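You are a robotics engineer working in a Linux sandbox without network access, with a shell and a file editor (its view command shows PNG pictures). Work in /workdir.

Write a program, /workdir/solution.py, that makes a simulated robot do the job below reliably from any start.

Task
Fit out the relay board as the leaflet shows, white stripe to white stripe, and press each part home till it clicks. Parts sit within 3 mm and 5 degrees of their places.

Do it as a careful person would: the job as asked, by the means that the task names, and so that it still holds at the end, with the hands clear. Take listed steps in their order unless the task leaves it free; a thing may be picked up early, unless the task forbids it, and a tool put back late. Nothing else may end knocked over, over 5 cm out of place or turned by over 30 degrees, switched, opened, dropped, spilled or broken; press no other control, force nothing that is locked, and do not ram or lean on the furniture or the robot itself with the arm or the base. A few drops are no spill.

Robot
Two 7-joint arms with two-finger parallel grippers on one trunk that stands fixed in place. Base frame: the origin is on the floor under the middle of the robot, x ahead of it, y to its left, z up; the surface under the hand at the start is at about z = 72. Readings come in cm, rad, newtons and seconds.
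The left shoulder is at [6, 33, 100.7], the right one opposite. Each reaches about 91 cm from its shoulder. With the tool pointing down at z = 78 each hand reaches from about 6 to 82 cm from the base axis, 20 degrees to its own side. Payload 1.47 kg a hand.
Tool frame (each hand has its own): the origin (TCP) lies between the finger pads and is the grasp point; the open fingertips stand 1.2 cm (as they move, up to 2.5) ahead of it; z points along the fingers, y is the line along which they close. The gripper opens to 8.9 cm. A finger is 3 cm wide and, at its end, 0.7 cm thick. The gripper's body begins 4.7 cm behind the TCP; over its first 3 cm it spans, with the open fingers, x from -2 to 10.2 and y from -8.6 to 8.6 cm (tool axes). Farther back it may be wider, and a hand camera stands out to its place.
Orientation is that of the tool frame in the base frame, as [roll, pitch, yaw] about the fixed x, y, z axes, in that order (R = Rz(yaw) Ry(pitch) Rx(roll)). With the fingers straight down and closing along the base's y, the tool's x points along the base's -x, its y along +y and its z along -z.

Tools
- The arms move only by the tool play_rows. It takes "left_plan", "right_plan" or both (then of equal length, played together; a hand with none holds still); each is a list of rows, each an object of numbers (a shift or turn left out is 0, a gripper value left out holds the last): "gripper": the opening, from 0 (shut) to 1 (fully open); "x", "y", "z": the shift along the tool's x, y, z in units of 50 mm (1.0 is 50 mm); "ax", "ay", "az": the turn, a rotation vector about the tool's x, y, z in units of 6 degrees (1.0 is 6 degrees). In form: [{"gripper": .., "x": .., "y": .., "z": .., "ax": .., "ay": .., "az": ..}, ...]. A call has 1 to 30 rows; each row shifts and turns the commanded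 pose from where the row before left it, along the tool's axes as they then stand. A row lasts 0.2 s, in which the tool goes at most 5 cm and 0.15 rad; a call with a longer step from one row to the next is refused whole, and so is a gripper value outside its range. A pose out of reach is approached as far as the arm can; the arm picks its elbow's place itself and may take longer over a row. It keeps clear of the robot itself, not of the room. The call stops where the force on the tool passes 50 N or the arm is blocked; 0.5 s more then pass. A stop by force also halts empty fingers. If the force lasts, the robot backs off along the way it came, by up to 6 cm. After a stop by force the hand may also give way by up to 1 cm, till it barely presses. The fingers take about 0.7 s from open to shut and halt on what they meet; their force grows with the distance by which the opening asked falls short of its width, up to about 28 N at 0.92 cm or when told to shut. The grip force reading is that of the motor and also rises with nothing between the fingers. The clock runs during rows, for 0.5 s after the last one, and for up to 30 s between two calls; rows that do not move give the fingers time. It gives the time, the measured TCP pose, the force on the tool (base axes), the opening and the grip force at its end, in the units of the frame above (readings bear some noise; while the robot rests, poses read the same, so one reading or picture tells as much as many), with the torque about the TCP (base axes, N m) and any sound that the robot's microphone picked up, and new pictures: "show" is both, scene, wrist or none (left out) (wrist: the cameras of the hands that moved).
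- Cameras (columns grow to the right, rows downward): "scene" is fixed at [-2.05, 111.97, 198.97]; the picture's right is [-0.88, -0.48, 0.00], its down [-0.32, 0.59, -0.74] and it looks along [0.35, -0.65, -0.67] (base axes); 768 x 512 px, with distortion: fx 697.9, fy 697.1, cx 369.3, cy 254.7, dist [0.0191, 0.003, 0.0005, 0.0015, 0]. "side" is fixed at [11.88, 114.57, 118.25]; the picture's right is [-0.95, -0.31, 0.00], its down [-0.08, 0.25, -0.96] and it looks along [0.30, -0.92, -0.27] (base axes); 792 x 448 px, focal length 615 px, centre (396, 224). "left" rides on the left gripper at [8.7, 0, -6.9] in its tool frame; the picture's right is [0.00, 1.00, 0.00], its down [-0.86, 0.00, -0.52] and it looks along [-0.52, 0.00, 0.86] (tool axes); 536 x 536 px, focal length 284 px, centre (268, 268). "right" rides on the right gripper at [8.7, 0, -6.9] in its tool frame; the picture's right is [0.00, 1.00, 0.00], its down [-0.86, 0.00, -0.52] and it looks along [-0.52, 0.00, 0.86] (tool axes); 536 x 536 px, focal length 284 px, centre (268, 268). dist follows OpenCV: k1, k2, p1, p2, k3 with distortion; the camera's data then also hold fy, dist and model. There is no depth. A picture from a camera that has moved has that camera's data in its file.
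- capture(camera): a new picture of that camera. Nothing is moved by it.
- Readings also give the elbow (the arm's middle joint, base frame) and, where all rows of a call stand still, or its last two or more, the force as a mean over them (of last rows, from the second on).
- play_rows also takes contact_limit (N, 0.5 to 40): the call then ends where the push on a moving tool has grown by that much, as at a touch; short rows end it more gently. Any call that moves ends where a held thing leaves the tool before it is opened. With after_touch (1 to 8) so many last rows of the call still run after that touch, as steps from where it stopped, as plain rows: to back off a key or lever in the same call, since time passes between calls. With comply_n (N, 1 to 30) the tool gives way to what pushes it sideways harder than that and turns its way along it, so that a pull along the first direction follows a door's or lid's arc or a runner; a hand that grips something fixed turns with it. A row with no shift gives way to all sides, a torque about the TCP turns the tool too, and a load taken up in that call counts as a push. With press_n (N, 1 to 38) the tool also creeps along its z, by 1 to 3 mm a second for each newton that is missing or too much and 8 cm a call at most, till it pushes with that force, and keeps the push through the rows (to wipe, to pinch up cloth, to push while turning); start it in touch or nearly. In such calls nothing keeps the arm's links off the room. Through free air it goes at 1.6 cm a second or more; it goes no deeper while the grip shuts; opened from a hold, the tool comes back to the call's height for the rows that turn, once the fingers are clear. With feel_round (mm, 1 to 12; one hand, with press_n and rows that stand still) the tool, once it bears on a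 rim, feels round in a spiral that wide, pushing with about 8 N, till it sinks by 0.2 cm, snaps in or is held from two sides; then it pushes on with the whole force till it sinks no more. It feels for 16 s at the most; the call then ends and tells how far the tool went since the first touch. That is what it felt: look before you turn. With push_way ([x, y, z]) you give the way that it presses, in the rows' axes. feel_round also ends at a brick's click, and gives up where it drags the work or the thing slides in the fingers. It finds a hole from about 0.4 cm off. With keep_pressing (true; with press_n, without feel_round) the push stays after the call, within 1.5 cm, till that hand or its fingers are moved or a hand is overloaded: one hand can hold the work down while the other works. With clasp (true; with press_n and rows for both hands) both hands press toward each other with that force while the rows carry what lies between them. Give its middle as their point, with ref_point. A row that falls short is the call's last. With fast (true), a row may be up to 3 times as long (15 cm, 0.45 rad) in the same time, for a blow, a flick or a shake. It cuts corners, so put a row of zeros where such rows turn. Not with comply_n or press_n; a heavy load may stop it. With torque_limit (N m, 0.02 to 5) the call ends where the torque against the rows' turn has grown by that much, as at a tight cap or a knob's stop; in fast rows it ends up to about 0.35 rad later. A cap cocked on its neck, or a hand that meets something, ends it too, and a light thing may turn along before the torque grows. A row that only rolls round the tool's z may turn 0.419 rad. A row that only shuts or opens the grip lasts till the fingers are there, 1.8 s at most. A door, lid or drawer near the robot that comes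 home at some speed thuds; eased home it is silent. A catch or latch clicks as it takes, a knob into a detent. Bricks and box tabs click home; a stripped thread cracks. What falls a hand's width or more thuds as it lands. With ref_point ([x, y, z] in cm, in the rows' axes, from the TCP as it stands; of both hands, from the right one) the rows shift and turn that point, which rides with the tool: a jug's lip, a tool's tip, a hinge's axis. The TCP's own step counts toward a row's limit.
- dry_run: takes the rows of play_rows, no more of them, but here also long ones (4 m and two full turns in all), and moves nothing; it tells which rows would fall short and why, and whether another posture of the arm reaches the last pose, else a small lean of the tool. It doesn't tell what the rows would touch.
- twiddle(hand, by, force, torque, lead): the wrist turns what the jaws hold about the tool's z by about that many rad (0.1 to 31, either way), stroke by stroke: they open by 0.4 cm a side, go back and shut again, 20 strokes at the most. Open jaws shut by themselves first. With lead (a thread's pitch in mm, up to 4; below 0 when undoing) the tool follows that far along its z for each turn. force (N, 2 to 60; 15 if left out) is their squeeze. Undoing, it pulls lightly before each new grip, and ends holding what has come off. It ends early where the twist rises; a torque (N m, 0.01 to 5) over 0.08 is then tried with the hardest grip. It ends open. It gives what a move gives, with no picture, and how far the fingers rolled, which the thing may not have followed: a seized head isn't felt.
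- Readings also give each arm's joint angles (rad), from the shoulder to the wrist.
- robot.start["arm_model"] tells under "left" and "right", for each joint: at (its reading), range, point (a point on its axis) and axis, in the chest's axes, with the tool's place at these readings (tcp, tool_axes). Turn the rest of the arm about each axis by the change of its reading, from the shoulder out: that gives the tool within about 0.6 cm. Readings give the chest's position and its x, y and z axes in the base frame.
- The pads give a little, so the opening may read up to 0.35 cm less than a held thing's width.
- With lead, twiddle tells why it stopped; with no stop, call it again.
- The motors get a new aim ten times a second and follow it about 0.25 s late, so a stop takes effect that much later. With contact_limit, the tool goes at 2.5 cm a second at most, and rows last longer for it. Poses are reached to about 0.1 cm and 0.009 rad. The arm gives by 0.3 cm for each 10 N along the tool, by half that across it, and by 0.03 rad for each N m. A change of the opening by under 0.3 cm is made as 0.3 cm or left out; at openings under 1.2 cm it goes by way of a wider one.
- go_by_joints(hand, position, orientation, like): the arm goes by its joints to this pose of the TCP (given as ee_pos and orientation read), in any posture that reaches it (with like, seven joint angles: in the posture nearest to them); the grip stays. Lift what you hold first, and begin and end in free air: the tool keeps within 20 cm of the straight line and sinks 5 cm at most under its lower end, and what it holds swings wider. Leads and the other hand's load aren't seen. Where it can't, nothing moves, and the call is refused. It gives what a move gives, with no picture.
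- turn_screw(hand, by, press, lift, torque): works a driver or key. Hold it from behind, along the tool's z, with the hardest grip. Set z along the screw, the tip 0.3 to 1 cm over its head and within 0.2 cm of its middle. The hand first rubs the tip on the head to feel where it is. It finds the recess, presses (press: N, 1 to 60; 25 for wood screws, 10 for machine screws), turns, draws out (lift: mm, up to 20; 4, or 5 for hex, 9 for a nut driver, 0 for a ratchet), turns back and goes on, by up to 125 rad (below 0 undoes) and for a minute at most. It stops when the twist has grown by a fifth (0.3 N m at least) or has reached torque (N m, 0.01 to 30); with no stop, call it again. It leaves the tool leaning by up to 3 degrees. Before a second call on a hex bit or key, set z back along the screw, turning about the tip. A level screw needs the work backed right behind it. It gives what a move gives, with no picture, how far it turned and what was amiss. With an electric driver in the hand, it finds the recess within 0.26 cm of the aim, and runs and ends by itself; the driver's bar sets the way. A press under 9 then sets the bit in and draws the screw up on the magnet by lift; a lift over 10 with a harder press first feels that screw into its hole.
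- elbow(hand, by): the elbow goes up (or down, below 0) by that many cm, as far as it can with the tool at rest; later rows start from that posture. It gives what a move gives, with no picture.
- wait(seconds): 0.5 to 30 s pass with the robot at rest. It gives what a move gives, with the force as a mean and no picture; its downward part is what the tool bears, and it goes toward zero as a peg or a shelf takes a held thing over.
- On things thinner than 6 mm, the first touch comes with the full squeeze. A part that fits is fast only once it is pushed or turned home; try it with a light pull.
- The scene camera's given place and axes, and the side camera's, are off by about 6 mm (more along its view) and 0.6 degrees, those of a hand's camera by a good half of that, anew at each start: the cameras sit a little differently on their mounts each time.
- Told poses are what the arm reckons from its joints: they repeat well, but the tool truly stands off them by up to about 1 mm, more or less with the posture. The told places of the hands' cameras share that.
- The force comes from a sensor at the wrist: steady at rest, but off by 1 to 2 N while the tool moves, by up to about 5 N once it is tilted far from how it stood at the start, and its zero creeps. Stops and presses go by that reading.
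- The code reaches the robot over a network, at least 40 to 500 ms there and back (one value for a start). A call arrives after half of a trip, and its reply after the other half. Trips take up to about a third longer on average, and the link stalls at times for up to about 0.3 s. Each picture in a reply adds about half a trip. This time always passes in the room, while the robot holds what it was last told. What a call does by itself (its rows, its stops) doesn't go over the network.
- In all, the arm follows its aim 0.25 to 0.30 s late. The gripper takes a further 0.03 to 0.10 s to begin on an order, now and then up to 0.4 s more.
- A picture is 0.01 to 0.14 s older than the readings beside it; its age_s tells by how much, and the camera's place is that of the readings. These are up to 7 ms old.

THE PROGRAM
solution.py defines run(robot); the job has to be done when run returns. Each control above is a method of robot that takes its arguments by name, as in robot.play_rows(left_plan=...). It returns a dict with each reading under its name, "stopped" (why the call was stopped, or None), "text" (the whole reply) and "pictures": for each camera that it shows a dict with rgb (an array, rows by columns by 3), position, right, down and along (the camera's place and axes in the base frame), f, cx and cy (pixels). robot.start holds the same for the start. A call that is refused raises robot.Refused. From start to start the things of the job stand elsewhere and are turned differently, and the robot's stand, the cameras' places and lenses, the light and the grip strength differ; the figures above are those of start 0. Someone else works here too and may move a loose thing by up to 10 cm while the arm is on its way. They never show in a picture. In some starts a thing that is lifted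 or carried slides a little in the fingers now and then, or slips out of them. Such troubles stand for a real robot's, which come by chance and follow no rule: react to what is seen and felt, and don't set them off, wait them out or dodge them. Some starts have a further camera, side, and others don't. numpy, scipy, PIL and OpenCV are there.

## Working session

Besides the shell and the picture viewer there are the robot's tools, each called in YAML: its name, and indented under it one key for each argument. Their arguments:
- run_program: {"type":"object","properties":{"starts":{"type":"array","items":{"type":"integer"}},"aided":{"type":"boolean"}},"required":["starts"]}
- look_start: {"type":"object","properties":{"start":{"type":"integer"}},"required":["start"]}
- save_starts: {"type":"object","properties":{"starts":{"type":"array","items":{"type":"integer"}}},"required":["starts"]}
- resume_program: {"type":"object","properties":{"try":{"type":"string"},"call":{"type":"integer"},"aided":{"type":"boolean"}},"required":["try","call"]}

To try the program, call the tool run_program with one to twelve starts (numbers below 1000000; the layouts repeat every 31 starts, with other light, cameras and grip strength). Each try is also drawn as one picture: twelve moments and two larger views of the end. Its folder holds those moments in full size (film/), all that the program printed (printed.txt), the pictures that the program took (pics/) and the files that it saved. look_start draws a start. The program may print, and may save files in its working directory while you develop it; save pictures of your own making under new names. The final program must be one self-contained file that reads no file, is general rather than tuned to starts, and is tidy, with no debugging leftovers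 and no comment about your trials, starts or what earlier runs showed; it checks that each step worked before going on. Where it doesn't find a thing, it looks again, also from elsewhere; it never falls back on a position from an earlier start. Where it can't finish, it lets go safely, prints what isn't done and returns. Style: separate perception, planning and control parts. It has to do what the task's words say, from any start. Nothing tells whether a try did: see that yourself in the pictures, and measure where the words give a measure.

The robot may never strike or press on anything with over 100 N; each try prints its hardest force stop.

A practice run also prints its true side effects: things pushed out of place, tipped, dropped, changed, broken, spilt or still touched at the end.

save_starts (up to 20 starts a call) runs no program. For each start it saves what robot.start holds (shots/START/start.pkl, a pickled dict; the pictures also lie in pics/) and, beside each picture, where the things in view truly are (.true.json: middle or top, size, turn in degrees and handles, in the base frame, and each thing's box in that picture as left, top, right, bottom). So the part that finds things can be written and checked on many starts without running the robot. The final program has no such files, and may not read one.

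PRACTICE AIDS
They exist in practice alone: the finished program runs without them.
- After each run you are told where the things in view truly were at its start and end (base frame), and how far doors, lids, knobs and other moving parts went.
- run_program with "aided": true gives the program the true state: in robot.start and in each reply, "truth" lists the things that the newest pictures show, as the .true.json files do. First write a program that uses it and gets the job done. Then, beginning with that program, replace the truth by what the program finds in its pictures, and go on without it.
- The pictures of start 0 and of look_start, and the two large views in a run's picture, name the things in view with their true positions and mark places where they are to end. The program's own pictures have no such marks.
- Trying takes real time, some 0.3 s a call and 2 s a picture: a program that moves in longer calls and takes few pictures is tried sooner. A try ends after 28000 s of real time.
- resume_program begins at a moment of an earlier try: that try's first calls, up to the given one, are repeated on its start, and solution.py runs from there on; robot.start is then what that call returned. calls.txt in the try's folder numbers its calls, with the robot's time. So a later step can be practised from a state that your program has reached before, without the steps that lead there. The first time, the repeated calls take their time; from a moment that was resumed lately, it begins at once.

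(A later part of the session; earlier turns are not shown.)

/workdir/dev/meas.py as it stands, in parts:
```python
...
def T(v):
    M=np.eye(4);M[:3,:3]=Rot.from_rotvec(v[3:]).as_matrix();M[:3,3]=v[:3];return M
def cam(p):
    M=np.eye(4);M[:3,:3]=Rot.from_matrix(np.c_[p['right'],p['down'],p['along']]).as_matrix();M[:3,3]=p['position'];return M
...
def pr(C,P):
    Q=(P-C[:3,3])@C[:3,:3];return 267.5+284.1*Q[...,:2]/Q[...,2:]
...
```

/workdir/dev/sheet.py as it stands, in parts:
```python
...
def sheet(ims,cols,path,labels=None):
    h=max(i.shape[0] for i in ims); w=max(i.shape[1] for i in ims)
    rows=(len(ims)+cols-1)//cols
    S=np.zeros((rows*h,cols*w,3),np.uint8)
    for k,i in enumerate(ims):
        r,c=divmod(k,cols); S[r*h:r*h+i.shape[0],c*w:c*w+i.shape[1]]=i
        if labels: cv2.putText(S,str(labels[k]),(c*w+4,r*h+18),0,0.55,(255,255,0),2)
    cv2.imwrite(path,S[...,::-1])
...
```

```bash
cd /workdir; cat dev/meas.py; cat dev/measboard.py; cat solution.py; cat dev/v.py dev/lay.py dev/sheet.py
```

```text
import pickle,sys,cv2,numpy as np
sys.path.insert(0,'/workdir/dev')
from scipy.spatial.transform import Rotation as Rot
from scipy.optimize import least_squares
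from scipy import ndimage
from sheet import sheet
np.set_printoptions(precision=3,suppress=True,linewidth=170)
def T(v):
    M=np.eye(4);M[:3,:3]=Rot.from_rotvec(v[3:]).as_matrix();M[:3,3]=v[:3];return M
def cam(p):
    M=np.eye(4);M[:3,:3]=Rot.from_matrix(np.c_[p['right'],p['down'],p['along']]).as_matrix();M[:3,3]=p['position'];return M
def ap(M,P): return P@M[:3,:3].T+M[:3,3]
def pr(C,P):
    Q=(P-C[:3,3])@C[:3,:3];return 267.5+284.1*Q[...,:2]/Q[...,2:]
def samp(im,uv):
    s=uv.shape[:-1];uv=uv.reshape(len(uv),-1,2).astype(np.float32)
    return cv2.remap(im,uv[...,0],uv[...,1],cv2.INTER_CUBIC,borderMode=cv2.BORDER_REPLICATE).reshape(s+(-1,))
def search(im,uv,tg,R,pol):
    n=np.c_[tg[:,1],-tg[:,0]];s=np.arange(-R-1,R+1.01,0.25)
    prof=sum(samp(im,uv[:,None]+s[None,:,None]*n[:,None]+k*tg[:,None]) for k in(-1,0,1))/3
    d=ndimage.gaussian_filter1d(prof,2.5,axis=1,order=1)*4
    m=np.linalg.norm(d,axis=2); m=np.where(pol[:,None]!=0,np.maximum(0,d.sum(2)/1.73*pol[:,None]),m)
    pk=(m[:,1:-1]>m[:,:-2])&(m[:,1:-1]>=m[:,2:])&(np.abs(s[1:-1])<=R)
    sc=np.where(pk,m[:,1:-1]*np.exp(-0.5*(s[1:-1]/R)**2*2),0);i=sc.argmax(1)+1;r=np.arange(len(uv))
    a,b,c=m[r,i-1],m[r,i],m[r,i+1];off=s[i]+0.25*0.5*(a-c)/np.minimum(a-2*b+c,-1e-6)
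    return uv+n*off[:,None],n,np.where(sc.max(1)>0,b,0)
def rect(cx,cy,z,hx,hy,n,pol,m=0.12):
    c=np.array([[hx,hy],[-hx,hy],[-hx,-hy],[hx,-hy]]);out=[]
    for i in range(4):
        a,b=c[i],c[(i+1)%4];k=n[i%2];t=np.linspace(m,1-m,k)[:,None] if k>1 else np.array([[.5]])
        P=a+(b-a)*t;d=(b-a)/np.linalg.norm(b-a)
        out.append(np.c_[P+[cx,cy],np.full(k,z),np.tile(np.r_[d,0],(k,1)),np.full(k,pol)])
    return np.concatenate(out)
from meas import *
L=[l for l in pickle.load(open('/workdir/runs/006_start0/log.pkl','rb')) if l[0]=='board']
names='pitch row npitch half sx shx shy px phx phy pz ax ahx ahy az'.split()
g0=np.array([5.4,3.3,6.8,1.68,1.44,0.2,1.3,0.2,7.5,11.5,-1.55,0.2,8.0,13.5,-2.4])
def model(g):
    d=dict(zip(names,g));E=[]
    S=[(d['row'],d['pitch']*k) for k in(1.5,.5,-.5,-1.5)]+[(-d['row'],d['npitch']*k) for k in(1,0,-1)]
    for i,(x,y) in enumerate(S):
        E.append(rect(x,y,0,d['half'],d['half'],(6,6),0))
        if i!=5:E.append(rect(x+d['sx'],y,0.01,d['shx'],d['shy'],(1,6),1))
    E.append(rect(d['px'],0,d['pz'],d['phx'],d['phy'],(20,30),0))
    E.append(rect(d['ax'],0,d['az'],d['ahx'],d['ahy'],(20,30),0)[np.r_[20:50,70:100]])
    return np.concatenate(E)
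def unpack(x):
    return x[:len(g0)],x[15:21],{'left':x[21:27],'right':x[27:33]},x[33:].reshape(-1,6)
def poses(x):
    g,b,m,dv=unpack(x);return [cam(l[2])@T(m[l[1]])@T(dv[i]) for i,l in enumerate(L)]
x=np.r_[g0,66.23,-1.85,74.67,0,0,0,np.zeros(6),0.25,-0.2,0.5,-0.005,-0.003,-0.005,np.zeros(6*len(L))]
for it,R in enumerate([6,6,5,4,3,3,2,2,1.5,1.5]):
    g,b,m,dv=unpack(x);E=model(g);P=ap(T(b),E[:,:3]);D=E[:,3:6]@T(b)[:3,:3].T;obs=[]
    for l,C in zip(L,poses(x)):
        uv=pr(C,P);tg=pr(C,P+0.05*D)-uv;tg/=np.linalg.norm(tg,axis=1)[:,None]
        q,n,st=search(l[2]['rgb'].astype(np.float32),uv,tg,R,E[:,6])
        ok=(st>5)&(uv>8).all(1)&(uv[:,0]<528)&(uv[:,1]<480)&~((uv[:,1]>315)&(np.abs(uv[:,0]-268)>90))
        if it<3: ok&=E[:,6]!=0
        obs.append((ok,q[ok],n[ok]))
    def res(x):
        g,b,m,dv=unpack(x);P=ap(T(b),model(g)[:,:3])
        r=[((pr(C,P[ok])-q)*n).sum(1)/0.5 for C,(ok,q,n) in zip(poses(x),obs)]
        r=np.concatenate(r);k=1.0 if it>2 else 3;r=[np.sign(r)*k*np.sqrt(np.log1p((r/k)**2))]
        return np.concatenate(r+[(g-g0)/np.r_[.001,.001,.001,[.3]*12],(dv/[.03,.03,.03,.001,.001,.001]).ravel()])
    s=least_squares(res,x,max_nfev=8,x_scale='jac');x=s.x
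    print(it,np.median(np.abs(s.fun))*0.5,len(s.fun))
g,b,m,dv=unpack(x);print(dict(zip(names,g.round(3).tolist())));print(b,m);print(dv*[1,1,1,57.3,57.3,57.3])
pickle.dump((x,poses(x),b,m),open('/workdir/dev/board0.pkl','wb'))
ims=[]
for i in(1,6,8,13):
    im=cv2.resize(L[i][2]['rgb'],None,fx=2,fy=2,interpolation=cv2.INTER_CUBIC)
    for u in pr(poses(x)[i],ap(T(b),model(g)[:,:3])): cv2.circle(im,tuple(((u*2+.5)*16).astype(int)),16,(255,0,0),-1,cv2.LINE_AA,4)
    ims.append(im[200:800,80:1000])
sheet(ims,2,'/workdir/dev/a.png')
import sys; sys.path.insert(0,'/workdir/dev')
from exp import *
def view(P,yaw,tilt,dist,ahead=-18):
    """tool pose whose camera sees P at 'dist', 'ahead' degrees from its axis"""
    R=Rz(yaw)@Ry(tilt)@DOWN
    a=np.radians(31.1+ahead); d=np.array([-np.sin(a),0,np.cos(a)])
    return np.array(P)-R@(np.array([8.7,0,-6.9])+dist*d),R
def run(robot):
    b=Bot2(robot)
    b.jgo('right',[38,-28,98],Rz(-30)@DOWN,-15)
    def look(h,P,yaw,tilt,dist,tag,ahead=-18):
        p,R=view(P,yaw,tilt,dist,ahead)
        q,w=b.k[h].ik(p,R)
        if not len(q): print('no ik',P,yaw,tilt,p); return
        if p[2]<77.5: print('low',p); return
        b.jgo(h,p,R); b.shot(h,tag)
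    B=np.array([67,-2,75])
    for P,yaw,tilt,dist,ah in [(B,0,0,26,-5),(B+[0,3,0],0,0,18,-5),(B+[-2,5,0],0,0,14,-5),(B+[0,0,0],0,-15,22,-12),(B+[0,3,0],-40,0,20,-5),(B+[0,2,0],-90,0,22,-5),(B+[0,6,0],-90,0,15,-8),(B+[0,4,0],-140,0,22,-12),(B+[0,5,0],-180,0,20,-15),(B+[0,0,0],90,0,24,-8),(B+[0,0,0],45,0,20,-5)]:
        look('left',P,yaw,tilt,dist,'board',ah)
    for tag,P in [('relay',[42.6,10.5,73.4]),('fuse',[46.9,5.2,72.5]),('term',[51.6,17.5,72.7])]:
        for yaw in (60,0,-60,-120,-170,120):
            t={t['name']+str(i):t for i,t in enumerate(b.last.get('truth',[]))}
            look('left',P,yaw,-12,15.5,tag,0)
    b.jgo('left',[40,25,98],DOWN)
    for P,yaw,tilt,dist,ah in [(B,0,0,26,-5),(B+[0,-4,0],20,0,17,-5),(B+[-2,-6,0],20,0,14,-5),(B+[0,-3,0],90,0,20,-5),(B+[0,-5,0],170,0,20,-15),(B+[0,-2,0],-80,0,22,-8)]:
        look('right',P,yaw,tilt,dist,'board',ah)
    for g in (1,0.6,0.3,0):
        b.jgo('right',[63,-24.5,79],Rz(10)@DOWN); b.grip('right',g); b.shot('right','fing')
    b.save()
import sys,cv2,numpy as np
sys.path.insert(0,'/workdir/dev')
from sheet import sheet
# usage: v.py out cols scale rot files...
out,cols,sc,rot=sys.argv[1],int(sys.argv[2]),float(sys.argv[3]),int(sys.argv[4])
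ims=[];lab=[]
for f in sys.argv[5:]:
    crop=None
    if ':' in f:
        f,c=f.split(':'); crop=list(map(int,c.split(',')))
    i=cv2.imread(f)[...,::-1]
    if crop: i=i[crop[1]:crop[3],crop[0]:crop[2]]
    if rot: i=i[::-1,::-1]
    ims.append(cv2.resize(i,None,fx=sc,fy=sc,interpolation=cv2.INTER_CUBIC if sc>=1 else cv2.INTER_AREA)); lab.append(f.split('/')[-1][:-4])
sheet(ims,cols,out,lab)
import json,pickle,glob,numpy as np
def things(s):
    out={}
    for f in sorted(glob.glob(f'/workdir/shots/{s}/pics/*.true.json')):
        for t in json.load(open(f))['things']:
            out[(t['name'],tuple(t['centre']))]=t
    return list(out.values())
if __name__=='__main__':
  for s in range(31):
    d=pickle.load(open(f'/workdir/shots/{s}/start.pkl','rb'))
    print('==',s,d['left_ee_pos'],d['right_ee_pos'],{c:(p['rgb'].shape[:2],p['f']) for c,p in d['pictures'].items()},d['pictures']['scene']['position'])
    for t in things(s): print('    ',t['name'],t['centre'],t['size'],t['yaw'],t['tilt'],t['foot_top_z'], {k:v for k,v in t.items() if k not in('name','centre','size','yaw','tilt','foot_top_z','box')} or '')
import sys,pickle,numpy as np,cv2
def sheet(ims,cols,path,labels=None):
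    h=max(i.shape[0] for i in ims); w=max(i.shape[1] for i in ims)
    rows=(len(ims)+cols-1)//cols
    S=np.zeros((rows*h,cols*w,3),np.uint8)
    for k,i in enumerate(ims):
        r,c=divmod(k,cols); S[r*h:r*h+i.shape[0],c*w:c*w+i.shape[1]]=i
        if labels: cv2.putText(S,str(labels[k]),(c*w+4,r*h+18),0,0.55,(255,255,0),2)
    cv2.imwrite(path,S[...,::-1])
if __name__=='__main__':
    for n,rg in enumerate([range(0,12),range(12,24),range(24,31)]):
        ims=[cv2.resize(pickle.load(open(f'shots/{s}/start.pkl','rb'))['pictures']['scene']['rgb'],(600,400),interpolation=cv2.INTER_AREA) for s in rg]
        sheet(ims,3,f'dev/scene{n}.png',list(rg))
```

View /workdir/start0/pics/000_scene.png

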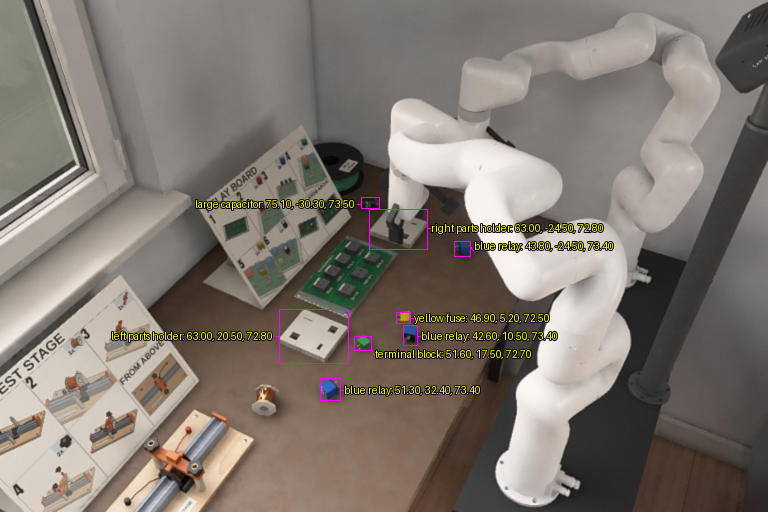

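```bash
cd /workdir; python dev/lay.py | cut -c1-170 | head -260; ls runs/004_start0/pics runs/006_start0/pics
```

```text
== 0 [45.44, 8.7, 105.23] [45.58, -27.1, 97.74] {'scene': ((512, 768), 697.9), 'right': ((536, 536), 284.1), 'left': ((536, 536), 284.1), 'side': ((448, 792), 615.4)} [ -
     red relay [63.4, -36.6, 73.4] [2.8, 2.8, 3.8] -24.0 90 [72.0, 74.8] 
     blue relay [51.3, 32.4, 73.4] [2.8, 2.8, 3.8] 69.0 90 [72.0, 74.8] 
     blue relay [42.6, 10.5, 73.4] [2.8, 2.8, 3.8] -76.0 90 [72.0, 74.8] 
     blue relay [43.8, -24.5, 73.4] [2.8, 2.8, 3.8] -148.0 90 [72.0, 74.8] 
     terminal block [51.6, 17.5, 72.7] [2.6, 1.5, 3.2] -21.0 90 [72.0, 73.5] 
     yellow fuse [46.9, 5.2, 72.5] [3.0, 1.2, 3.3] -64.0 86 [71.8, 73.2] 
     large capacitor [75.1, -30.3, 73.5] [3.0, 3.0, 5.1] -149.0 90 [72.0, 75.0] 
     right parts holder [63.0, -24.5, 72.8] [11.0, 12.5, 1.6] -90.0 0 [72.0, 73.6] 
     left parts holder [63.0, 20.5, 72.8] [11.0, 12.5, 1.6] -90.0 0 [72.0, 73.6] 
== 1 [42.59, 18.23, 103.28] [41.12, -21.25, 107.31] {'scene': ((512, 768), 544.1), 'right': ((536, 536), 284.1), 'left': ((536, 536), 284.1), 'side': ((448, 792), 615.4)}
     red relay [68.9, -17.9, 73.4] [2.8, 2.8, 3.8] -8.0 90 [72.0, 74.8] 
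     blue relay [65.2, 11.3, 73.9] [2.8, 2.8, 3.8] 90.0 106 [72.0, 75.8] 
     blue relay [70.2, 13.1, 73.5] [2.8, 2.8, 3.8] 82.0 80 [71.8, 75.2] 
     blue relay [63.8, -38.3, 73.4] [2.8, 2.8, 3.8] 52.0 90 [72.0, 74.8] 
     terminal block [45.9, -2.4, 72.7] [2.6, 1.5, 3.2] 65.0 90 [72.0, 73.5] 
     yellow fuse [70.6, 2.8, 72.8] [3.0, 1.2, 3.3] 121.0 94 [72.0, 73.5] 
     large capacitor [61.4, -17.3, 73.5] [3.0, 3.0, 5.1] -84.0 90 [71.7, 75.2] 
     left parts holder [58.0, 20.5, 72.8] [11.0, 12.5, 1.6] -90.0 0 [72.0, 73.6] 
     right parts holder [58.0, -24.5, 72.8] [11.0, 12.5, 1.6] -90.0 0 [72.0, 73.6] 
     new coil [56.5, 42.5, 74.5] [4.4, 5.0, 5.0] -65.0 0 [72.0, 77.0] 
== 2 [43.64, 15.37, 101.14] [45.27, -24.89, 100.45] {'scene': ((512, 768), 697.9), 'right': ((536, 536), 284.1), 'left': ((536, 536), 284.1), 'side': ((448, 792), 615.4)}
     red relay [47.2, -12.8, 73.4] [2.8, 2.8, 3.8] 57.0 90 [72.0, 74.8] 
     blue relay [51.1, 11.1, 73.4] [2.8, 2.8, 3.8] 27.0 90 [72.0, 74.8] 
     blue relay [71.2, -14.6, 73.9] [2.8, 2.8, 3.8] -90.0 97 [72.3, 75.6] 
     blue relay [52.1, 3.5, 73.4] [2.8, 2.8, 3.8] -149.0 90 [72.0, 74.8] 
     terminal block [53.4, -3.1, 72.7] [2.6, 1.5, 3.2] -37.0 90 [72.0, 73.5] 
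     yellow fuse [73.1, 34.2, 72.5] [3.0, 1.2, 3.3] -157.0 86 [71.8, 73.2] 
     large capacitor [44.3, -5.3, 73.5] [3.0, 3.0, 5.1] 141.0 90 [72.0, 75.0] 
     right parts holder [63.0, -24.5, 72.8] [11.0, 12.5, 1.6] -90.0 0 [72.0, 73.6] 
     left parts holder [63.0, 20.5, 72.8] [11.0, 12.5, 1.6] -90.0 0 [72.0, 73.6] 
     new coil [61.5, 42.5, 74.5] [4.4, 5.0, 5.0] -65.0 0 [72.0, 77.0] 
== 3 [44.51, 12.66, 102.07] [43.24, -16.46, 104.84] {'scene': ((512, 768), 645.1), 'right': ((536, 536), 284.1), 'left': ((536, 536), 284.1), 'side': ((448, 792), 615.4)}
     red relay [69.1, -22.0, 73.4] [2.8, 2.8, 3.8] -85.0 90 [72.0, 74.8] 
     blue relay [48.5, 2.3, 73.4] [2.8, 2.8, 3.8] 161.0 90 [72.0, 74.8] 
     blue relay [37.0, 19.3, 73.4] [2.8, 2.8, 3.8] 126.0 90 [72.0, 74.8] 
     blue relay [48.8, -10.3, 73.4] [2.8, 2.8, 3.8] 148.0 90 [72.0, 74.8] 
     terminal block [53.3, 11.6, 73.1] [2.6, 1.5, 3.2] -79.0 103 [72.0, 74.3] 
     yellow fuse [71.2, -7.7, 72.5] [3.0, 1.2, 3.3] 166.0 86 [71.8, 73.2] 
     large capacitor [63.6, -17.0, 73.5] [3.0, 3.0, 5.1] -98.0 90 [71.4, 75.6] 
     left parts holder [58.0, 20.5, 72.8] [11.0, 12.5, 1.6] -90.0 0 [72.0, 73.6] 
     right parts holder [58.0, -24.5, 72.8] [11.0, 12.5, 1.6] -90.0 0 [72.0, 73.6] 
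     new coil [56.5, 42.5, 74.5] [4.4, 5.0, 5.0] -65.0 0 [72.0, 77.0] 
== 4 [45.14, 10.31, 98.07] [54.21, -35.19, 104.72] {'scene': ((512, 768), 580.2), 'right': ((536, 536), 284.1), 'left': ((536, 536), 284.1), 'side': ((448, 792), 615.4)} 
     red relay [52.6, -14.9, 73.7] [2.8, 2.8, 3.8] 179.0 96 [72.0, 75.4] 
     blue relay [37.9, 13.0, 73.4] [2.8, 2.8, 3.8] -174.0 90 [72.0, 74.8] 
     blue relay [43.8, 1.8, 73.4] [2.8, 2.8, 3.8] 37.0 90 [72.0, 74.8] 
     blue relay [72.4, -21.8, 73.4] [2.8, 2.8, 3.8] -10.0 90 [72.0, 74.8] 
     terminal block [52.6, 34.0, 72.7] [2.6, 1.5, 3.2] 137.0 90 [72.0, 73.5] 
     yellow fuse [73.7, 26.5, 72.5] [3.0, 1.2, 3.3] 14.0 86 [71.8, 73.2] 
     large capacitor [52.8, -40.7, 73.5] [3.0, 3.0, 5.1] -34.0 90 [72.0, 75.0] 
     left parts holder [58.0, 20.5, 72.8] [11.0, 12.5, 1.6] -90.0 0 [72.0, 73.6] 
     right parts holder [58.0, -24.5, 72.8] [11.0, 12.5, 1.6] -90.0 0 [72.0, 73.6] 
     new coil [56.5, 42.5, 74.5] [4.4, 5.0, 5.0] -65.0 0 [72.0, 77.0] 
     filament spool [87.5, -37.5, 75.2] [20.0, 20.0, 6.4] -90.0 0 [72.0, 78.4] 
== 5 [48.76, 11.73, 99.97] [56.07, -24.07, 98.51] {'scene': ((512, 768), 697.9), 'right': ((536, 536), 284.1), 'left': ((536, 536), 284.1), 'side': ((448, 792), 615.4)} [
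     red relay [75.0, -20.5, 73.4] [2.8, 2.8, 3.8] -175.0 90 [72.0, 74.8] 
     blue relay [74.5, 24.1, 73.4] [2.8, 2.8, 3.8] 59.0 90 [72.0, 74.8] 
     blue relay [50.9, 10.7, 73.4] [2.8, 2.8, 3.8] -117.0 90 [72.0, 74.8] 
     blue relay [51.4, -31.7, 73.4] [2.8, 2.8, 3.8] 113.0 90 [72.0, 74.8] 
     terminal block [51.0, 4.4, 72.7] [2.6, 1.5, 3.2] 160.0 90 [72.0, 73.5] 
     yellow fuse [52.0, -10.9, 72.5] [3.0, 1.2, 3.3] 45.0 86 [71.8, 73.2] 
     large capacitor [41.1, -14.2, 73.5] [3.0, 3.0, 5.1] 84.0 90 [72.0, 75.0] 
     right parts holder [63.0, -24.5, 72.8] [11.0, 12.5, 1.6] -90.0 0 [72.0, 73.6] 
     left parts holder [63.0, 20.5, 72.8] [11.0, 12.5, 1.6] -90.0 0 [72.0, 73.6] 
     new coil [61.5, 42.5, 74.5] [4.4, 5.0, 5.0] -65.0 0 [72.0, 77.0] 
== 6 [45.58, 7.94, 98.66] [39.9, -23.51, 107.36] {'scene': ((512, 768), 697.9), 'right': ((536, 536), 284.1), 'left': ((536, 536), 284.1), 'side': ((448, 792), 615.4)} [ 
     red relay [71.0, -21.9, 73.4] [2.8, 2.8, 3.8] 19.0 90 [72.0, 74.8] 
     blue relay [71.8, 13.1, 73.4] [2.8, 2.8, 3.8] 121.0 90 [72.0, 74.8] 
     blue relay [42.4, 4.2, 73.4] [2.8, 2.8, 3.8] 9.0 90 [72.0, 74.8] 
     blue relay [42.2, -15.6, 73.4] [2.8, 2.8, 3.8] -74.0 90 [72.0, 74.8] 
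     terminal block [48.6, -0.8, 72.7] [2.6, 1.5, 3.2] -26.0 90 [72.0, 73.5] 
     yellow fuse [40.6, 20.2, 72.5] [3.0, 1.2, 3.3] 126.0 86 [71.8, 73.2] 
     large capacitor [56.9, -25.8, 73.9] [3.0, 3.0, 5.1] -78.0 99 [72.0, 75.8] 
     left parts holder [58.0, 10.5, 72.8] [11.0, 12.5, 1.6] -90.0 0 [72.0, 73.6] 
     new coil [56.5, 32.5, 74.5] [4.4, 5.0, 5.0] -65.0 0 [72.0, 77.0] 
     right parts holder [58.0, -34.5, 72.8] [11.0, 12.5, 1.6] -90.0 0 [72.0, 73.6] 
== 7 [38.23, 8.48, 106.0] [47.52, -38.08, 103.15] {'scene': ((512, 768), 538.9), 'right': ((536, 536), 284.1), 'left': ((536, 536), 284.1), 'side': ((448, 792), 615.4)} [
     red relay [48.8, -20.1, 73.4] [2.8, 2.8, 3.8] 23.0 90 [72.0, 74.8] 
     blue relay [49.8, 15.3, 73.4] [2.8, 2.8, 3.8] -132.0 90 [72.0, 74.8] 
     blue relay [52.4, -10.1, 73.7] [2.8, 2.8, 3.8] 180.0 93 [72.0, 75.3] 
     blue relay [60.4, -30.3, 73.9] [2.8, 2.8, 3.8] -90.0 104 [72.0, 75.8] 
     terminal block [69.0, 15.7, 72.7] [2.6, 1.5, 3.2] 118.0 90 [72.0, 73.5] 
     yellow fuse [53.5, -3.6, 72.9] [3.0, 1.2, 3.3] -72.0 101 [72.0, 73.8] 
     large capacitor [43.2, -22.2, 73.5] [3.0, 3.0, 5.1] -82.0 90 [72.0, 75.0] 
     right parts holder [58.0, -39.5, 72.8] [11.0, 12.5, 1.6] -90.0 0 [72.0, 73.6] 
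     left parts holder [58.0, 5.5, 72.8] [11.0, 12.5, 1.6] -90.0 0 [72.0, 73.6] 
     new coil [56.5, 27.5, 74.5] [4.4, 5.0, 5.0] -65.0 0 [72.0, 77.0] 
== 8 [43.77, 15.06, 104.96] [39.48, -24.12, 105.44] {'scene': ((512, 768), 541.5), 'right': ((536, 536), 284.1), 'left': ((536, 536), 284.1), 'side': ((448, 792), 615.4)}
     red relay [63.1, -45.7, 73.4] [2.8, 2.8, 3.8] 179.0 90 [72.0, 74.8] 
     blue relay [56.1, 28.8, 73.4] [2.8, 2.8, 3.8] 79.0 90 [72.0, 74.8] 
     blue relay [41.5, 22.1, 73.4] [2.8, 2.8, 3.8] 6.0 90 [72.0, 74.8] 
     blue relay [68.8, -29.0, 73.4] [2.8, 2.8, 3.8] 98.0 90 [72.0, 74.8] 
     terminal block [45.5, 6.7, 72.7] [2.6, 1.5, 3.2] 104.0 90 [72.0, 73.5] 
     yellow fuse [73.2, 18.7, 72.5] [3.0, 1.2, 3.3] 18.0 86 [71.8, 73.2] 
     large capacitor [42.5, -9.0, 73.5] [3.0, 3.0, 5.1] -179.0 90 [72.0, 75.0] 
     left parts holder [58.0, 15.5, 72.8] [11.0, 12.5, 1.6] -90.0 0 [72.0, 73.6] 
     right parts holder [58.0, -29.5, 72.8] [11.0, 12.5, 1.6] -90.0 0 [72.0, 73.6] 
     new coil [56.5, 37.5, 74.5] [4.4, 5.0, 5.0] -65.0 0 [72.0, 77.0] 
== 9 [42.94, 17.44, 105.79] [54.13, -23.0, 99.83] {'scene': ((512, 768), 561.1), 'right': ((536, 536), 284.1), 'left': ((536, 536), 284.1), 'side': ((448, 792), 615.4)} [
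     red relay [71.4, -38.6, 73.4] [2.8, 2.8, 3.8] -158.0 90 [72.0, 74.8] 
     blue relay [47.5, 11.0, 73.4] [2.8, 2.8, 3.8] -121.0 90 [72.0, 74.8] 
     blue relay [46.2, 32.5, 73.4] [2.8, 2.8, 3.8] 109.0 90 [72.0, 74.8] 
     blue relay [52.5, -3.6, 73.4] [2.8, 2.8, 3.8] -168.0 90 [72.0, 74.8] 
     terminal block [49.5, 2.2, 72.7] [2.6, 1.5, 3.2] 172.0 90 [72.0, 73.5] 
     yellow fuse [66.4, 10.6, 73.0] [3.0, 1.2, 3.3] 179.0 100 [72.2, 73.9] 
     large capacitor [70.3, -14.9, 73.9] [3.0, 3.0, 5.1] -177.0 90 [72.4, 75.4] 
     right parts holder [63.0, -24.5, 72.8] [11.0, 12.5, 1.6] -90.0 0 [72.0, 73.6] 
     left parts holder [63.0, 20.5, 72.8] [11.0, 12.5, 1.6] -90.0 0 [72.0, 73.6] 
     new coil [61.5, 42.5, 74.5] [4.4, 5.0, 5.0] -65.0 0 [72.0, 77.0] 
== 10 [54.66, 20.96, 96.42] [40.71, -22.03, 102.8] {'scene': ((512, 768), 697.9), 'right': ((536, 536), 284.1), 'left': ((536, 536), 284.1), 'side': ((448, 792), 563.6)} 
     red relay [67.8, -32.0, 73.4] [2.8, 2.8, 3.8] -179.0 90 [72.0, 74.8] 
     blue relay [53.0, 0.4, 73.8] [2.8, 2.8, 3.8] -178.0 104 [72.0, 75.6] 
     blue relay [67.4, 23.8, 73.4] [2.8, 2.8, 3.8] 79.0 90 [72.0, 74.8] 
     blue relay [47.0, -15.8, 73.4] [2.8, 2.8, 3.8] 87.0 90 [72.0, 74.8] 
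     terminal block [58.9, 6.1, 73.3] [2.6, 1.5, 3.2] 163.0 108 [72.0, 74.6] 
     yellow fuse [52.5, -9.5, 72.9] [3.0, 1.2, 3.3] -100.0 102 [72.0, 73.8] 
     large capacitor [58.2, -21.6, 73.7] [3.0, 3.0, 5.1] -139.0 80 [71.5, 75.9] 
     left parts holder [58.0, 15.5, 72.8] [11.0, 12.5, 1.6] -90.0 0 [72.0, 73.6] 
     new coil [56.5, 37.5, 74.5] [4.4, 5.0, 5.0] -65.0 0 [72.0, 77.0] 
     right parts holder [58.0, -29.5, 72.8] [11.0, 12.5, 1.6] -90.0 0 [72.0, 73.6] 
     leaflet [82.5, 2.4, 85.3] [42.0, 19.3, 26.5] -85.0 0 [72.0, 98.5] 
== 11 [45.11, 10.59, 104.04] [45.39, -26.99, 97.91] {'scene': ((512, 768), 697.9), 'right': ((536, 536), 284.1), 'left': ((536, 536), 284.1), 'side': ((448, 792), 531.8)}
     red relay [50.9, -12.6, 73.4] [2.8, 2.8, 3.8] -42.0 90 [72.0, 74.8] 
     blue relay [39.3, 25.1, 73.4] [2.8, 2.8, 3.8] 45.0 90 [72.0, 74.8] 
     blue relay [46.6, -3.7, 73.4] [2.8, 2.8, 3.8] 73.0 90 [72.0, 74.8] 
     blue relay [47.2, -23.1, 73.4] [2.8, 2.8, 3.8] 155.0 90 [72.0, 74.8] 
     terminal block [47.9, 9.4, 72.7] [2.6, 1.5, 3.2] 134.0 90 [72.0, 73.5] 
     yellow fuse [40.8, 1.4, 72.5] [3.0, 1.2, 3.3] -93.0 86 [71.8, 73.2] 
     large capacitor [61.4, -39.9, 73.5] [3.0, 3.0, 5.1] 88.0 90 [72.0, 75.0] 
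     right parts holder [58.0, -24.5, 72.8] [11.0, 12.5, 1.6] -90.0 0 [72.0, 73.6] 
     left parts holder [58.0, 20.5, 72.8] [11.0, 12.5, 1.6] -90.0 0 [72.0, 73.6] 
== 12 [41.27, 21.18, 107.36] [41.49, -20.55, 105.75] {'scene': ((512, 768), 684.0), 'right': ((536, 536), 284.1), 'left': ((536, 536), 284.1), 'side': ((448, 792), 615.4)
     red relay [69.0, -15.2, 73.8] [2.8, 2.8, 3.8] -69.0 90 [72.4, 75.2] 
     blue relay [42.7, 19.9, 73.4] [2.8, 2.8, 3.8] -91.0 90 [72.0, 74.8] 
     blue relay [43.8, 6.1, 73.4] [2.8, 2.8, 3.8] -114.0 90 [72.0, 74.8] 
     blue relay [56.4, 2.6, 73.4] [2.8, 2.8, 3.8] 75.0 90 [72.0, 74.8] 
     terminal block [50.3, 19.2, 72.7] [2.6, 1.5, 3.2] -9.0 90 [72.0, 73.5] 
     yellow fuse [51.0, 13.3, 72.5] [3.0, 1.2, 3.3] -32.0 86 [71.8, 73.2] 
     large capacitor [50.1, -6.7, 73.5] [3.0, 3.0, 5.1] 94.0 90 [72.0, 75.0] 
     right parts holder [63.0, -24.5, 72.8] [11.0, 12.5, 1.6] -90.0 0 [72.0, 73.6] 
     left parts holder [63.0, 20.5, 72.8] [11.0, 12.5, 1.6] -90.0 0 [72.0, 73.6] 
     new coil [61.5, 42.5, 74.5] [4.4, 5.0, 5.0] -65.0 0 [72.0, 77.0] 
== 13 [42.5, 18.23, 101.75] [39.74, -23.75, 107.37] {'scene': ((512, 768), 697.9), 'right': ((536, 536), 284.1), 'left': ((536, 536), 284.1), 'side': ((448, 792), 615.4)}
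     red relay [43.6, -28.2, 73.4] [2.8, 2.8, 3.8] 71.0 90 [72.0, 74.8] 
     blue relay [67.6, 17.7, 73.4] [2.8, 2.8, 3.8] 76.0 90 [72.0, 74.8] 
     blue relay [44.7, 21.9, 73.4] [2.8, 2.8, 3.8] -31.0 90 [72.0, 74.8] 
     blue relay [69.6, -34.1, 73.4] [2.8, 2.8, 3.8] -130.0 90 [72.0, 74.8] 
     terminal block [40.6, 7.4, 72.7] [2.6, 1.5, 3.2] -77.0 90 [72.0, 73.5] 
     yellow fuse [74.0, 2.6, 72.5] [3.0, 1.2, 3.3] -126.0 86 [71.8, 73.2] 
     large capacitor [47.0, -7.4, 73.5] [3.0, 3.0, 5.1] -107.0 90 [72.0, 75.0] 
     left parts holder [58.0, 10.5, 72.8] [11.0, 12.5, 1.6] -90.0 0 [72.0, 73.6] 
     new coil [56.5, 32.5, 74.5] [4.4, 5.0, 5.0] -65.0 0 [72.0, 77.0] 
     right parts holder [58.0, -34.5, 72.8] [11.0, 12.5, 1.6] -90.0 0 [72.0, 73.6] 
     star knob [56.2, 55.0, 80.3] [3.1, 2.9, 1.8] -90.0 0 [79.4, 81.2] 
== 14 [43.33, 16.23, 104.16] [41.45, -20.72, 106.43] {'scene': ((512, 768), 565.1), 'right': ((536, 536), 284.1), 'left': ((536, 536), 284.1), 'side': ((448, 792), 615.4)
     red relay [72.3, -36.9, 73.4] [2.8, 2.8, 3.8] 171.0 90 [72.0, 74.8] 
     blue relay [45.9, 25.9, 73.4] [2.8, 2.8, 3.8] -124.0 90 [72.0, 74.8] 
     blue relay [70.8, 9.7, 73.4] [2.8, 2.8, 3.8] -72.0 90 [72.0, 74.8] 
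     blue relay [73.6, -29.8, 73.4] [2.8, 2.8, 3.8] -164.0 90 [72.0, 74.8] 
     terminal block [43.3, 9.4, 72.7] [2.6, 1.5, 3.2] 104.0 90 [72.0, 73.5] 
     yellow fuse [59.9, 26.1, 72.5] [3.0, 1.2, 3.3] -2.0 86 [71.8, 73.2] 
     large capacitor [41.8, -12.8, 73.5] [3.0, 3.0, 5.1] -173.0 90 [71.5, 75.5] 
     left parts holder [58.0, 15.5, 72.8] [11.0, 12.5, 1.6] -90.0 0 [72.0, 73.6] 
     right parts holder [58.0, -29.5, 72.8] [11.0, 12.5, 1.6] -90.0 0 [72.0, 73.6] 
     new coil [56.5, 37.5, 74.5] [4.4, 5.0, 5.0] -65.0 0 [72.0, 77.0] 
== 15 [56.63, 16.8, 97.42] [46.06, -18.89, 97.26] {'scene': ((512, 768), 554.7), 'right': ((536, 536), 284.1), 'left': ((536, 536), 284.1), 'side': ((448, 792), 615.4)} [
     red relay [54.7, -36.8, 73.4] [2.8, 2.8, 3.8] -163.0 90 [72.0, 74.8] 
     blue relay [50.3, 6.8, 73.4] [2.8, 2.8, 3.8] 165.0 90 [72.0, 74.8] 
     blue relay [56.9, 0.9, 73.4] [2.8, 2.8, 3.8] 173.0 90 [72.0, 74.8] 
     blue relay [53.1, -8.9, 73.4] [2.8, 2.8, 3.8] -13.0 90 [72.0, 74.8] 
     terminal block [53.2, 24.9, 72.7] [2.6, 1.5, 3.2] 176.0 90 [72.0, 73.5] 
     yellow fuse [75.8, 14.8, 72.5] [3.0, 1.2, 3.3] -127.0 86 [71.8, 73.2] 
     large capacitor [77.8, -17.0, 73.5] [3.0, 3.0, 5.1] -39.0 90 [71.4, 75.6] 
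     left parts holder [63.0, 20.5, 72.8] [11.0, 12.5, 1.6] -90.0 0 [72.0, 73.6] 
     right parts holder [63.0, -24.5, 72.8] [11.0, 12.5, 1.6] -90.0 0 [72.0, 73.6] 
     new coil [61.5, 42.5, 74.5] [4.4, 5.0, 5.0] -65.0 0 [72.0, 77.0] 
     leaflet [90.5, 1.2, 85.3] [42.0, 19.3, 26.5] -94.0 0 [72.0, 98.5] 
== 16 [44.96, 10.97, 104.72] [41.05, -21.35, 102.56] {'scene': ((512, 768), 518.1), 'right': ((536, 536), 284.1), 'left': ((536, 536), 284.1), 'side': ((448, 792), 615.4)
     red relay [36.9, -10.1, 73.4] [2.8, 2.8, 3.8] 80.0 90 [72.0, 74.8] 
     blue relay [47.0, 3.5, 73.4] [2.8, 2.8, 3.8] 3.0 90 [72.0, 74.8] 
     blue relay [68.2, 14.8, 73.4] [2.8, 2.8, 3.8] 157.0 90 [72.0, 74.8] 
     blue relay [58.6, -39.3, 73.4] [2.8, 2.8, 3.8] -149.0 90 [72.0, 74.8] 
     terminal block [34.8, 5.7, 72.7] [2.6, 1.5, 3.2] -168.0 90 [72.0, 73.5] 
     yellow fuse [52.1, -6.4, 72.7] [3.0, 1.2, 3.3] -155.0 92 [72.0, 73.5] 
     large capacitor [37.3, -27.7, 73.5] [3.0, 3.0, 5.1] -118.0 90 [72.0, 75.0] 
     left parts holder [58.0, 15.5, 72.8] [11.0, 12.5, 1.6] -90.0 0 [72.0, 73.6] 
     right parts holder [58.0, -29.5, 72.8] [11.0, 12.5, 1.6] -90.0 0 [72.0, 73.6] 
     new coil [56.5, 37.5, 74.5] [4.4, 5.0, 5.0] -65.0 0 [72.0, 77.0] 
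== 17 [44.79, 11.55, 98.43] [34.31, -18.76, 102.21] {'scene': ((512, 768), 546.0), 'right': ((536, 536), 284.1), 'left': ((536, 536), 284.1), 'side': ((448, 792), 615.4)}
     red relay [76.8, -18.6, 73.4] [2.8, 2.8, 3.8] -15.0 90 [72.0, 74.8] 
     blue relay [70.5, 25.3, 73.4] [2.8, 2.8, 3.8] 85.0 90 [72.0, 74.8] 
     blue relay [46.6, 3.5, 73.4] [2.8, 2.8, 3.8] -114.0 90 [72.0, 74.8] 
     blue relay [72.6, -27.9, 73.4] [2.8, 2.8, 3.8] 166.0 90 [72.0, 74.8] 
     terminal block [46.2, 12.1, 72.7] [2.6, 1.5, 3.2] 109.0 90 [72.0, 73.5] 
     yellow fuse [49.0, -8.7, 72.5] [3.0, 1.2, 3.3] -105.0 86 [71.8, 73.2] 
     large capacitor [47.8, -15.3, 73.5] [3.0, 3.0, 5.1] -106.0 90 [72.0, 75.0] 
     left parts holder [58.0, 20.5, 72.8] [11.0, 12.5, 1.6] -90.0 0 [72.0, 73.6] 
     right parts holder [58.0, -24.5, 72.8] [11.0, 12.5, 1.6] -90.0 0 [72.0, 73.6] 
     new coil [56.5, 42.5, 74.5] [4.4, 5.0, 5.0] -65.0 0 [72.0, 77.0] 
     leaflet [86.3, 7.5, 85.3] [42.0, 19.3, 26.5] -87.0 0 [72.0, 98.5] 
== 18 [45.26, 9.52, 101.54] [40.77, -22.0, 102.56] {'scene': ((512, 768), 697.9), 'right': ((536, 536), 284.1), 'left': ((536, 536), 284.1), 'side': ((448, 792), 615.4)} 
     red relay [59.8, -15.3, 73.8] [2.8, 2.8, 3.8] -123.0 90 [72.4, 75.2] 
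     blue relay [40.1, 11.7, 73.4] [2.8, 2.8, 3.8] 132.0 90 [72.0, 74.8] 
     blue relay [46.5, 4.5, 73.4] [2.8, 2.8, 3.8] -175.0 90 [72.0, 74.8] 
     blue relay [62.9, -35.7, 73.4] [2.8, 2.8, 3.8] 154.0 90 [72.0, 74.8] 
     terminal block [48.0, -5.7, 72.7] [2.6, 1.5, 3.2] -145.0 90 [72.0, 73.5] 
     yellow fuse [60.4, 10.6, 73.0] [3.0, 1.2, 3.3] -177.0 100 [72.2, 73.9] 
     large capacitor [46.2, -25.5, 73.5] [3.0, 3.0, 5.1] -53.0 90 [72.0, 75.0] 
     left parts holder [58.0, 20.5, 72.8] [11.0, 12.5, 1.6] -90.0 0 [72.0, 73.6] 
     right parts holder [58.0, -24.5, 72.8] [11.0, 12.5, 1.6] -90.0 0 [72.0, 73.6] 
     leaflet [82.5, 2.4, 85.3] [42.0, 19.3, 26.5] -89.0 0 [72.0, 98.5] 
     new coil [56.5, 42.5, 74.5] [4.4, 5.0, 5.0] -65.0 0 [72.0, 77.0] 
== 19 [45.94, 5.67, 96.49] [43.85, -30.43, 104.9] {'scene': ((512, 768), 697.9), 'right': ((536, 536), 284.1), 'left': ((536, 536), 284.1), 'side': ((448, 792), 615.4)} [
     red relay [46.9, -29.7, 73.4] [2.8, 2.8, 3.8] -26.0 90 [72.0, 74.8] 
     blue relay [46.1, 8.2, 73.4] [2.8, 2.8, 3.8] -71.0 90 [72.0, 74.8] 
     blue relay [61.0, -20.3, 73.9] [2.8, 2.8, 3.8] -90.0 101 [72.0, 75.8] 
     blue relay [72.2, -27.6, 73.4] [2.8, 2.8, 3.8] -5.0 90 [72.0, 74.8] 
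     terminal block [52.2, -3.4, 73.0] [2.6, 1.5, 3.2] -155.0 93 [72.0, 74.0] 
     yellow fuse [38.0, 12.3, 72.5] [3.0, 1.2, 3.3] 81.0 86 [71.8, 73.2] 
     large capacitor [41.2, -1.9, 73.5] [3.0, 3.0, 5.1] -94.0 90 [72.0, 75.0] 
     left parts holder [58.0, 15.5, 72.8] [11.0, 12.5, 1.6] -90.0 0 [72.0, 73.6] 
     right parts holder [58.0, -29.5, 72.8] [11.0, 12.5, 1.6] -90.0 0 [72.0, 73.6] 
     new coil [56.5, 37.5, 74.5] [4.4, 5.0, 5.0] -65.0 0 [72.0, 77.0] 
     leaflet [85.2, -2.3, 85.3] [42.0, 19.3, 26.5] -87.0 0 [72.0, 98.5] 
== 20 [46.26, -1.22, 101.51] [40.31, -49.78, 104.24] {'scene': ((512, 768), 676.5), 'right': ((536, 536), 284.1), 'left': ((536, 536), 284.1), 'side': ((448, 792), 615.4)
     red relay [42.7, -45.0, 73.4] [2.8, 2.8, 3.8] 180.0 90 [72.0, 74.8] 
     blue relay [70.6, 8.9, 73.4] [2.8, 2.8, 3.8] -60.0 90 [72.0, 74.8] 
     blue relay [70.8, -3.0, 73.6] [2.8, 2.8, 3.8] -3.0 90 [72.0, 75.2] 
     blue relay [59.2, -25.3, 73.9] [2.8, 2.8, 3.8] -90.0 107 [72.0, 75.8] 
     terminal block [39.4, -11.4, 72.7] [2.6, 1.5, 3.2] 179.0 90 [72.0, 73.5] 
     yellow fuse [45.5, -21.8, 72.5] [3.0, 1.2, 3.3] 17.0 86 [71.8, 73.2] 
     large capacitor [44.6, -37.0, 73.5] [3.0, 3.0, 5.1] -107.0 90 [72.0, 75.0] 
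     left parts holder [58.0, 10.5, 72.8] [11.0, 12.5, 1.6] -90.0 0 [72.0, 73.6] 
     right parts holder [58.0, -34.5, 72.8] [11.0, 12.5, 1.6] -90.0 0 [72.0, 73.6] 
     new coil [56.5, 32.5, 74.5] [4.4, 5.0, 5.0] -65.0 0 [72.0, 77.0] 
     leaflet [86.2, -3.1, 85.3] [42.0, 19.3, 26.5] -86.0 0 [72.0, 98.5] 
== 21 [45.0, 10.79, 99.2] [51.13, -30.3, 100.94] {'scene': ((512, 768), 578.8), 'right': ((536, 536), 284.1), 'left': ((536, 536), 284.1), 'side': ((448, 792), 615.4)} [ 
     red relay [72.4, -20.7, 73.8] [2.8, 2.8, 3.8] -93.0 93 [72.0, 75.6] 
     blue relay [51.4, 1.9, 73.4] [2.8, 2.8, 3.8] 78.0 90 [72.0, 74.8] 
     blue relay [48.2, -9.3, 73.4] [2.8, 2.8, 3.8] 53.0 90 [72.0, 74.8] 
     blue relay [52.8, -15.7, 73.4] [2.8, 2.8, 3.8] 163.0 90 [72.0, 74.8] 
     terminal block [73.2, 14.3, 72.7] [2.6, 1.5, 3.2] 110.0 90 [72.0, 73.5] 
     yellow fuse [51.4, 7.5, 72.5] [3.0, 1.2, 3.3] -169.0 86 [71.8, 73.2] 
     large capacitor [72.0, -43.2, 73.5] [3.0, 3.0, 5.1] 119.0 90 [72.0, 75.0] 
     right parts holder [63.0, -29.5, 72.8] [11.0, 12.5, 1.6] -90.0 0 [72.0, 73.6] 
     left parts holder [63.0, 15.5, 72.8] [11.0, 12.5, 1.6] -90.0 0 [72.0, 73.6] 
     new coil [61.5, 37.5, 74.5] [4.4, 5.0, 5.0] -65.0 0 [72.0, 77.0] 
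== 22 [43.83, 14.83, 105.08] [46.6, -24.84, 97.04] {'scene': ((512, 768), 697.9), 'right': ((536, 536), 284.1), 'left': ((536, 536), 284.1), 'side': ((448, 792), 615.4)} 
     red relay [49.6, -26.7, 73.4] [2.8, 2.8, 3.8] 155.0 90 [72.0, 74.8] 
     blue relay [51.7, 8.6, 73.4] [2.8, 2.8, 3.8] 131.0 90 [72.0, 74.8] 
     blue relay [67.6, 28.6, 73.4] [2.8, 2.8, 3.8] -169.0 90 [72.0, 74.8] 
     blue relay [51.6, -13.4, 73.4] [2.8, 2.8, 3.8] -45.0 90 [72.0, 74.8] 
     terminal block [72.9, 7.8, 72.7] [2.6, 1.5, 3.2] -151.0 90 [72.0, 73.5] 
     yellow fuse [53.4, -6.8, 72.5] [3.0, 1.2, 3.3] -96.0 86 [71.8, 73.2] 
     large capacitor [74.2, -22.5, 73.5] [3.0, 3.0, 5.1] 114.0 90 [72.0, 75.0] 
     right parts holder [63.0, -29.5, 72.8] [11.0, 12.5, 1.6] -90.0 0 [72.0, 73.6] 
     left parts holder [63.0, 15.5, 72.8] [11.0, 12.5, 1.6] -90.0 0 [72.0, 73.6] 
     new coil [61.5, 37.5, 74.5] [4.4, 5.0, 5.0] -65.0 0 [72.0, 77.0] 
== 23 [44.04, 14.24, 103.88] [47.62, -28.92, 99.29] {'scene': ((512, 768), 616.0), 'right': ((536, 536), 284.1), 'left': ((536, 536), 284.1), 'side': ((448, 792), 615.4)}
runs/004_start0/pics:
000_left.json
000_left.png
000_right.json
000_right.png
000_scene.json
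000_scene.png
000_side.json
000_side.png
003_left.json
003_left.png
006_left.json
006_left.png
008_left.json
008_left.png
011_left.json
011_left.png
013_left.json
013_left.png
016_left.json
016_left.png
018_left.json
018_left.png
021_left.json
021_left.png
023_left.json
023_left.png
026_left.json
026_left.png
028_left.json
028_left.png
031_left.json
031_left.png
033_left.json
033_left.png
035_left.json
035_left.png
038_left.json
038_left.png
042_right.json
042_right.png
044_right.json
044_right.png
047_right.json
047_right.png
049_right.json
049_right.png

runs/006_start0/pics:
000_left.json
000_left.png
000_right.json
000_right.png
000_scene.json
000_scene.png
000_side.json
000_side.png
003_left.json
003_left.png
006_left.json
006_left.png
008_left.json
008_left.png
011_left.json
011_left.png
014_left.json
014_left.png
016_left.json
016_left.png
018_left.json
018_left.png
021_left.json
021_left.png
023_left.json
023_left.png
026_left.json
026_left.png
029_left.json
029_left.png
031_left.json
031_left.png
034_left.json
034_left.png
037_left.json
037_left.png
039_left.json
039_left.png
042_left.json
042_left.png
044_left.json
044_left.png
047_left.json
047_left.png
049_left.json
049_left.png
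052_left.json
052_left.png
054_left.json
054_left.png
057_left.json
057_left.png
059_left.json
059_left.png
062_left.json
062_left.png
064_left.json
064_left.png
067_left.json
067_left.png
069_left.json
069_left.png
072_left.json
072_left.png
074_left.json
074_left.png
078_right.json
078_right.png
081_right.json
081_right.png
083_right.json
083_right.png
085_right.json
085_right.png
088_right.json
088_right.png
090_right.json
090_right.png
094_right.json
094_right.png
097_right.json
097_right.png
101_right.json
101_right.png
104_right.json
104_right.png
```

```bash
cd /workdir; cat > dev/t1.py <<'E'
from meas import *
L=pickle.load(open('/workdir/runs/006_start0/log.pkl','rb'))
x,poses,b,m=pickle.load(open('/workdir/dev/board0.pkl','rb'))
P={'relay':[48.7,13.7,73.4],'fuse':[46.9,5.2,72.5],'term':[51.6,17.5,72.7]}
ims=[];lab=[]
for i,l in enumerate(L):
    if l[0] in P:
        C=cam(l[2])@T(m[l[1]]);u=pr(C,np.array(P[l[0]]))
        M=np.array([[2.6,0,160-2.6*u[0]],[0,2.6,160-2.6*u[1]]])
        ims.append(cv2.warpAffine(l[2]['rgb'],M,(320,320),flags=cv2.INTER_CUBIC));lab.append(i)
sheet(ims,6,'/workdir/dev/a.png',lab)
E
cd dev; python t1.py
```

```text
(no output)
```

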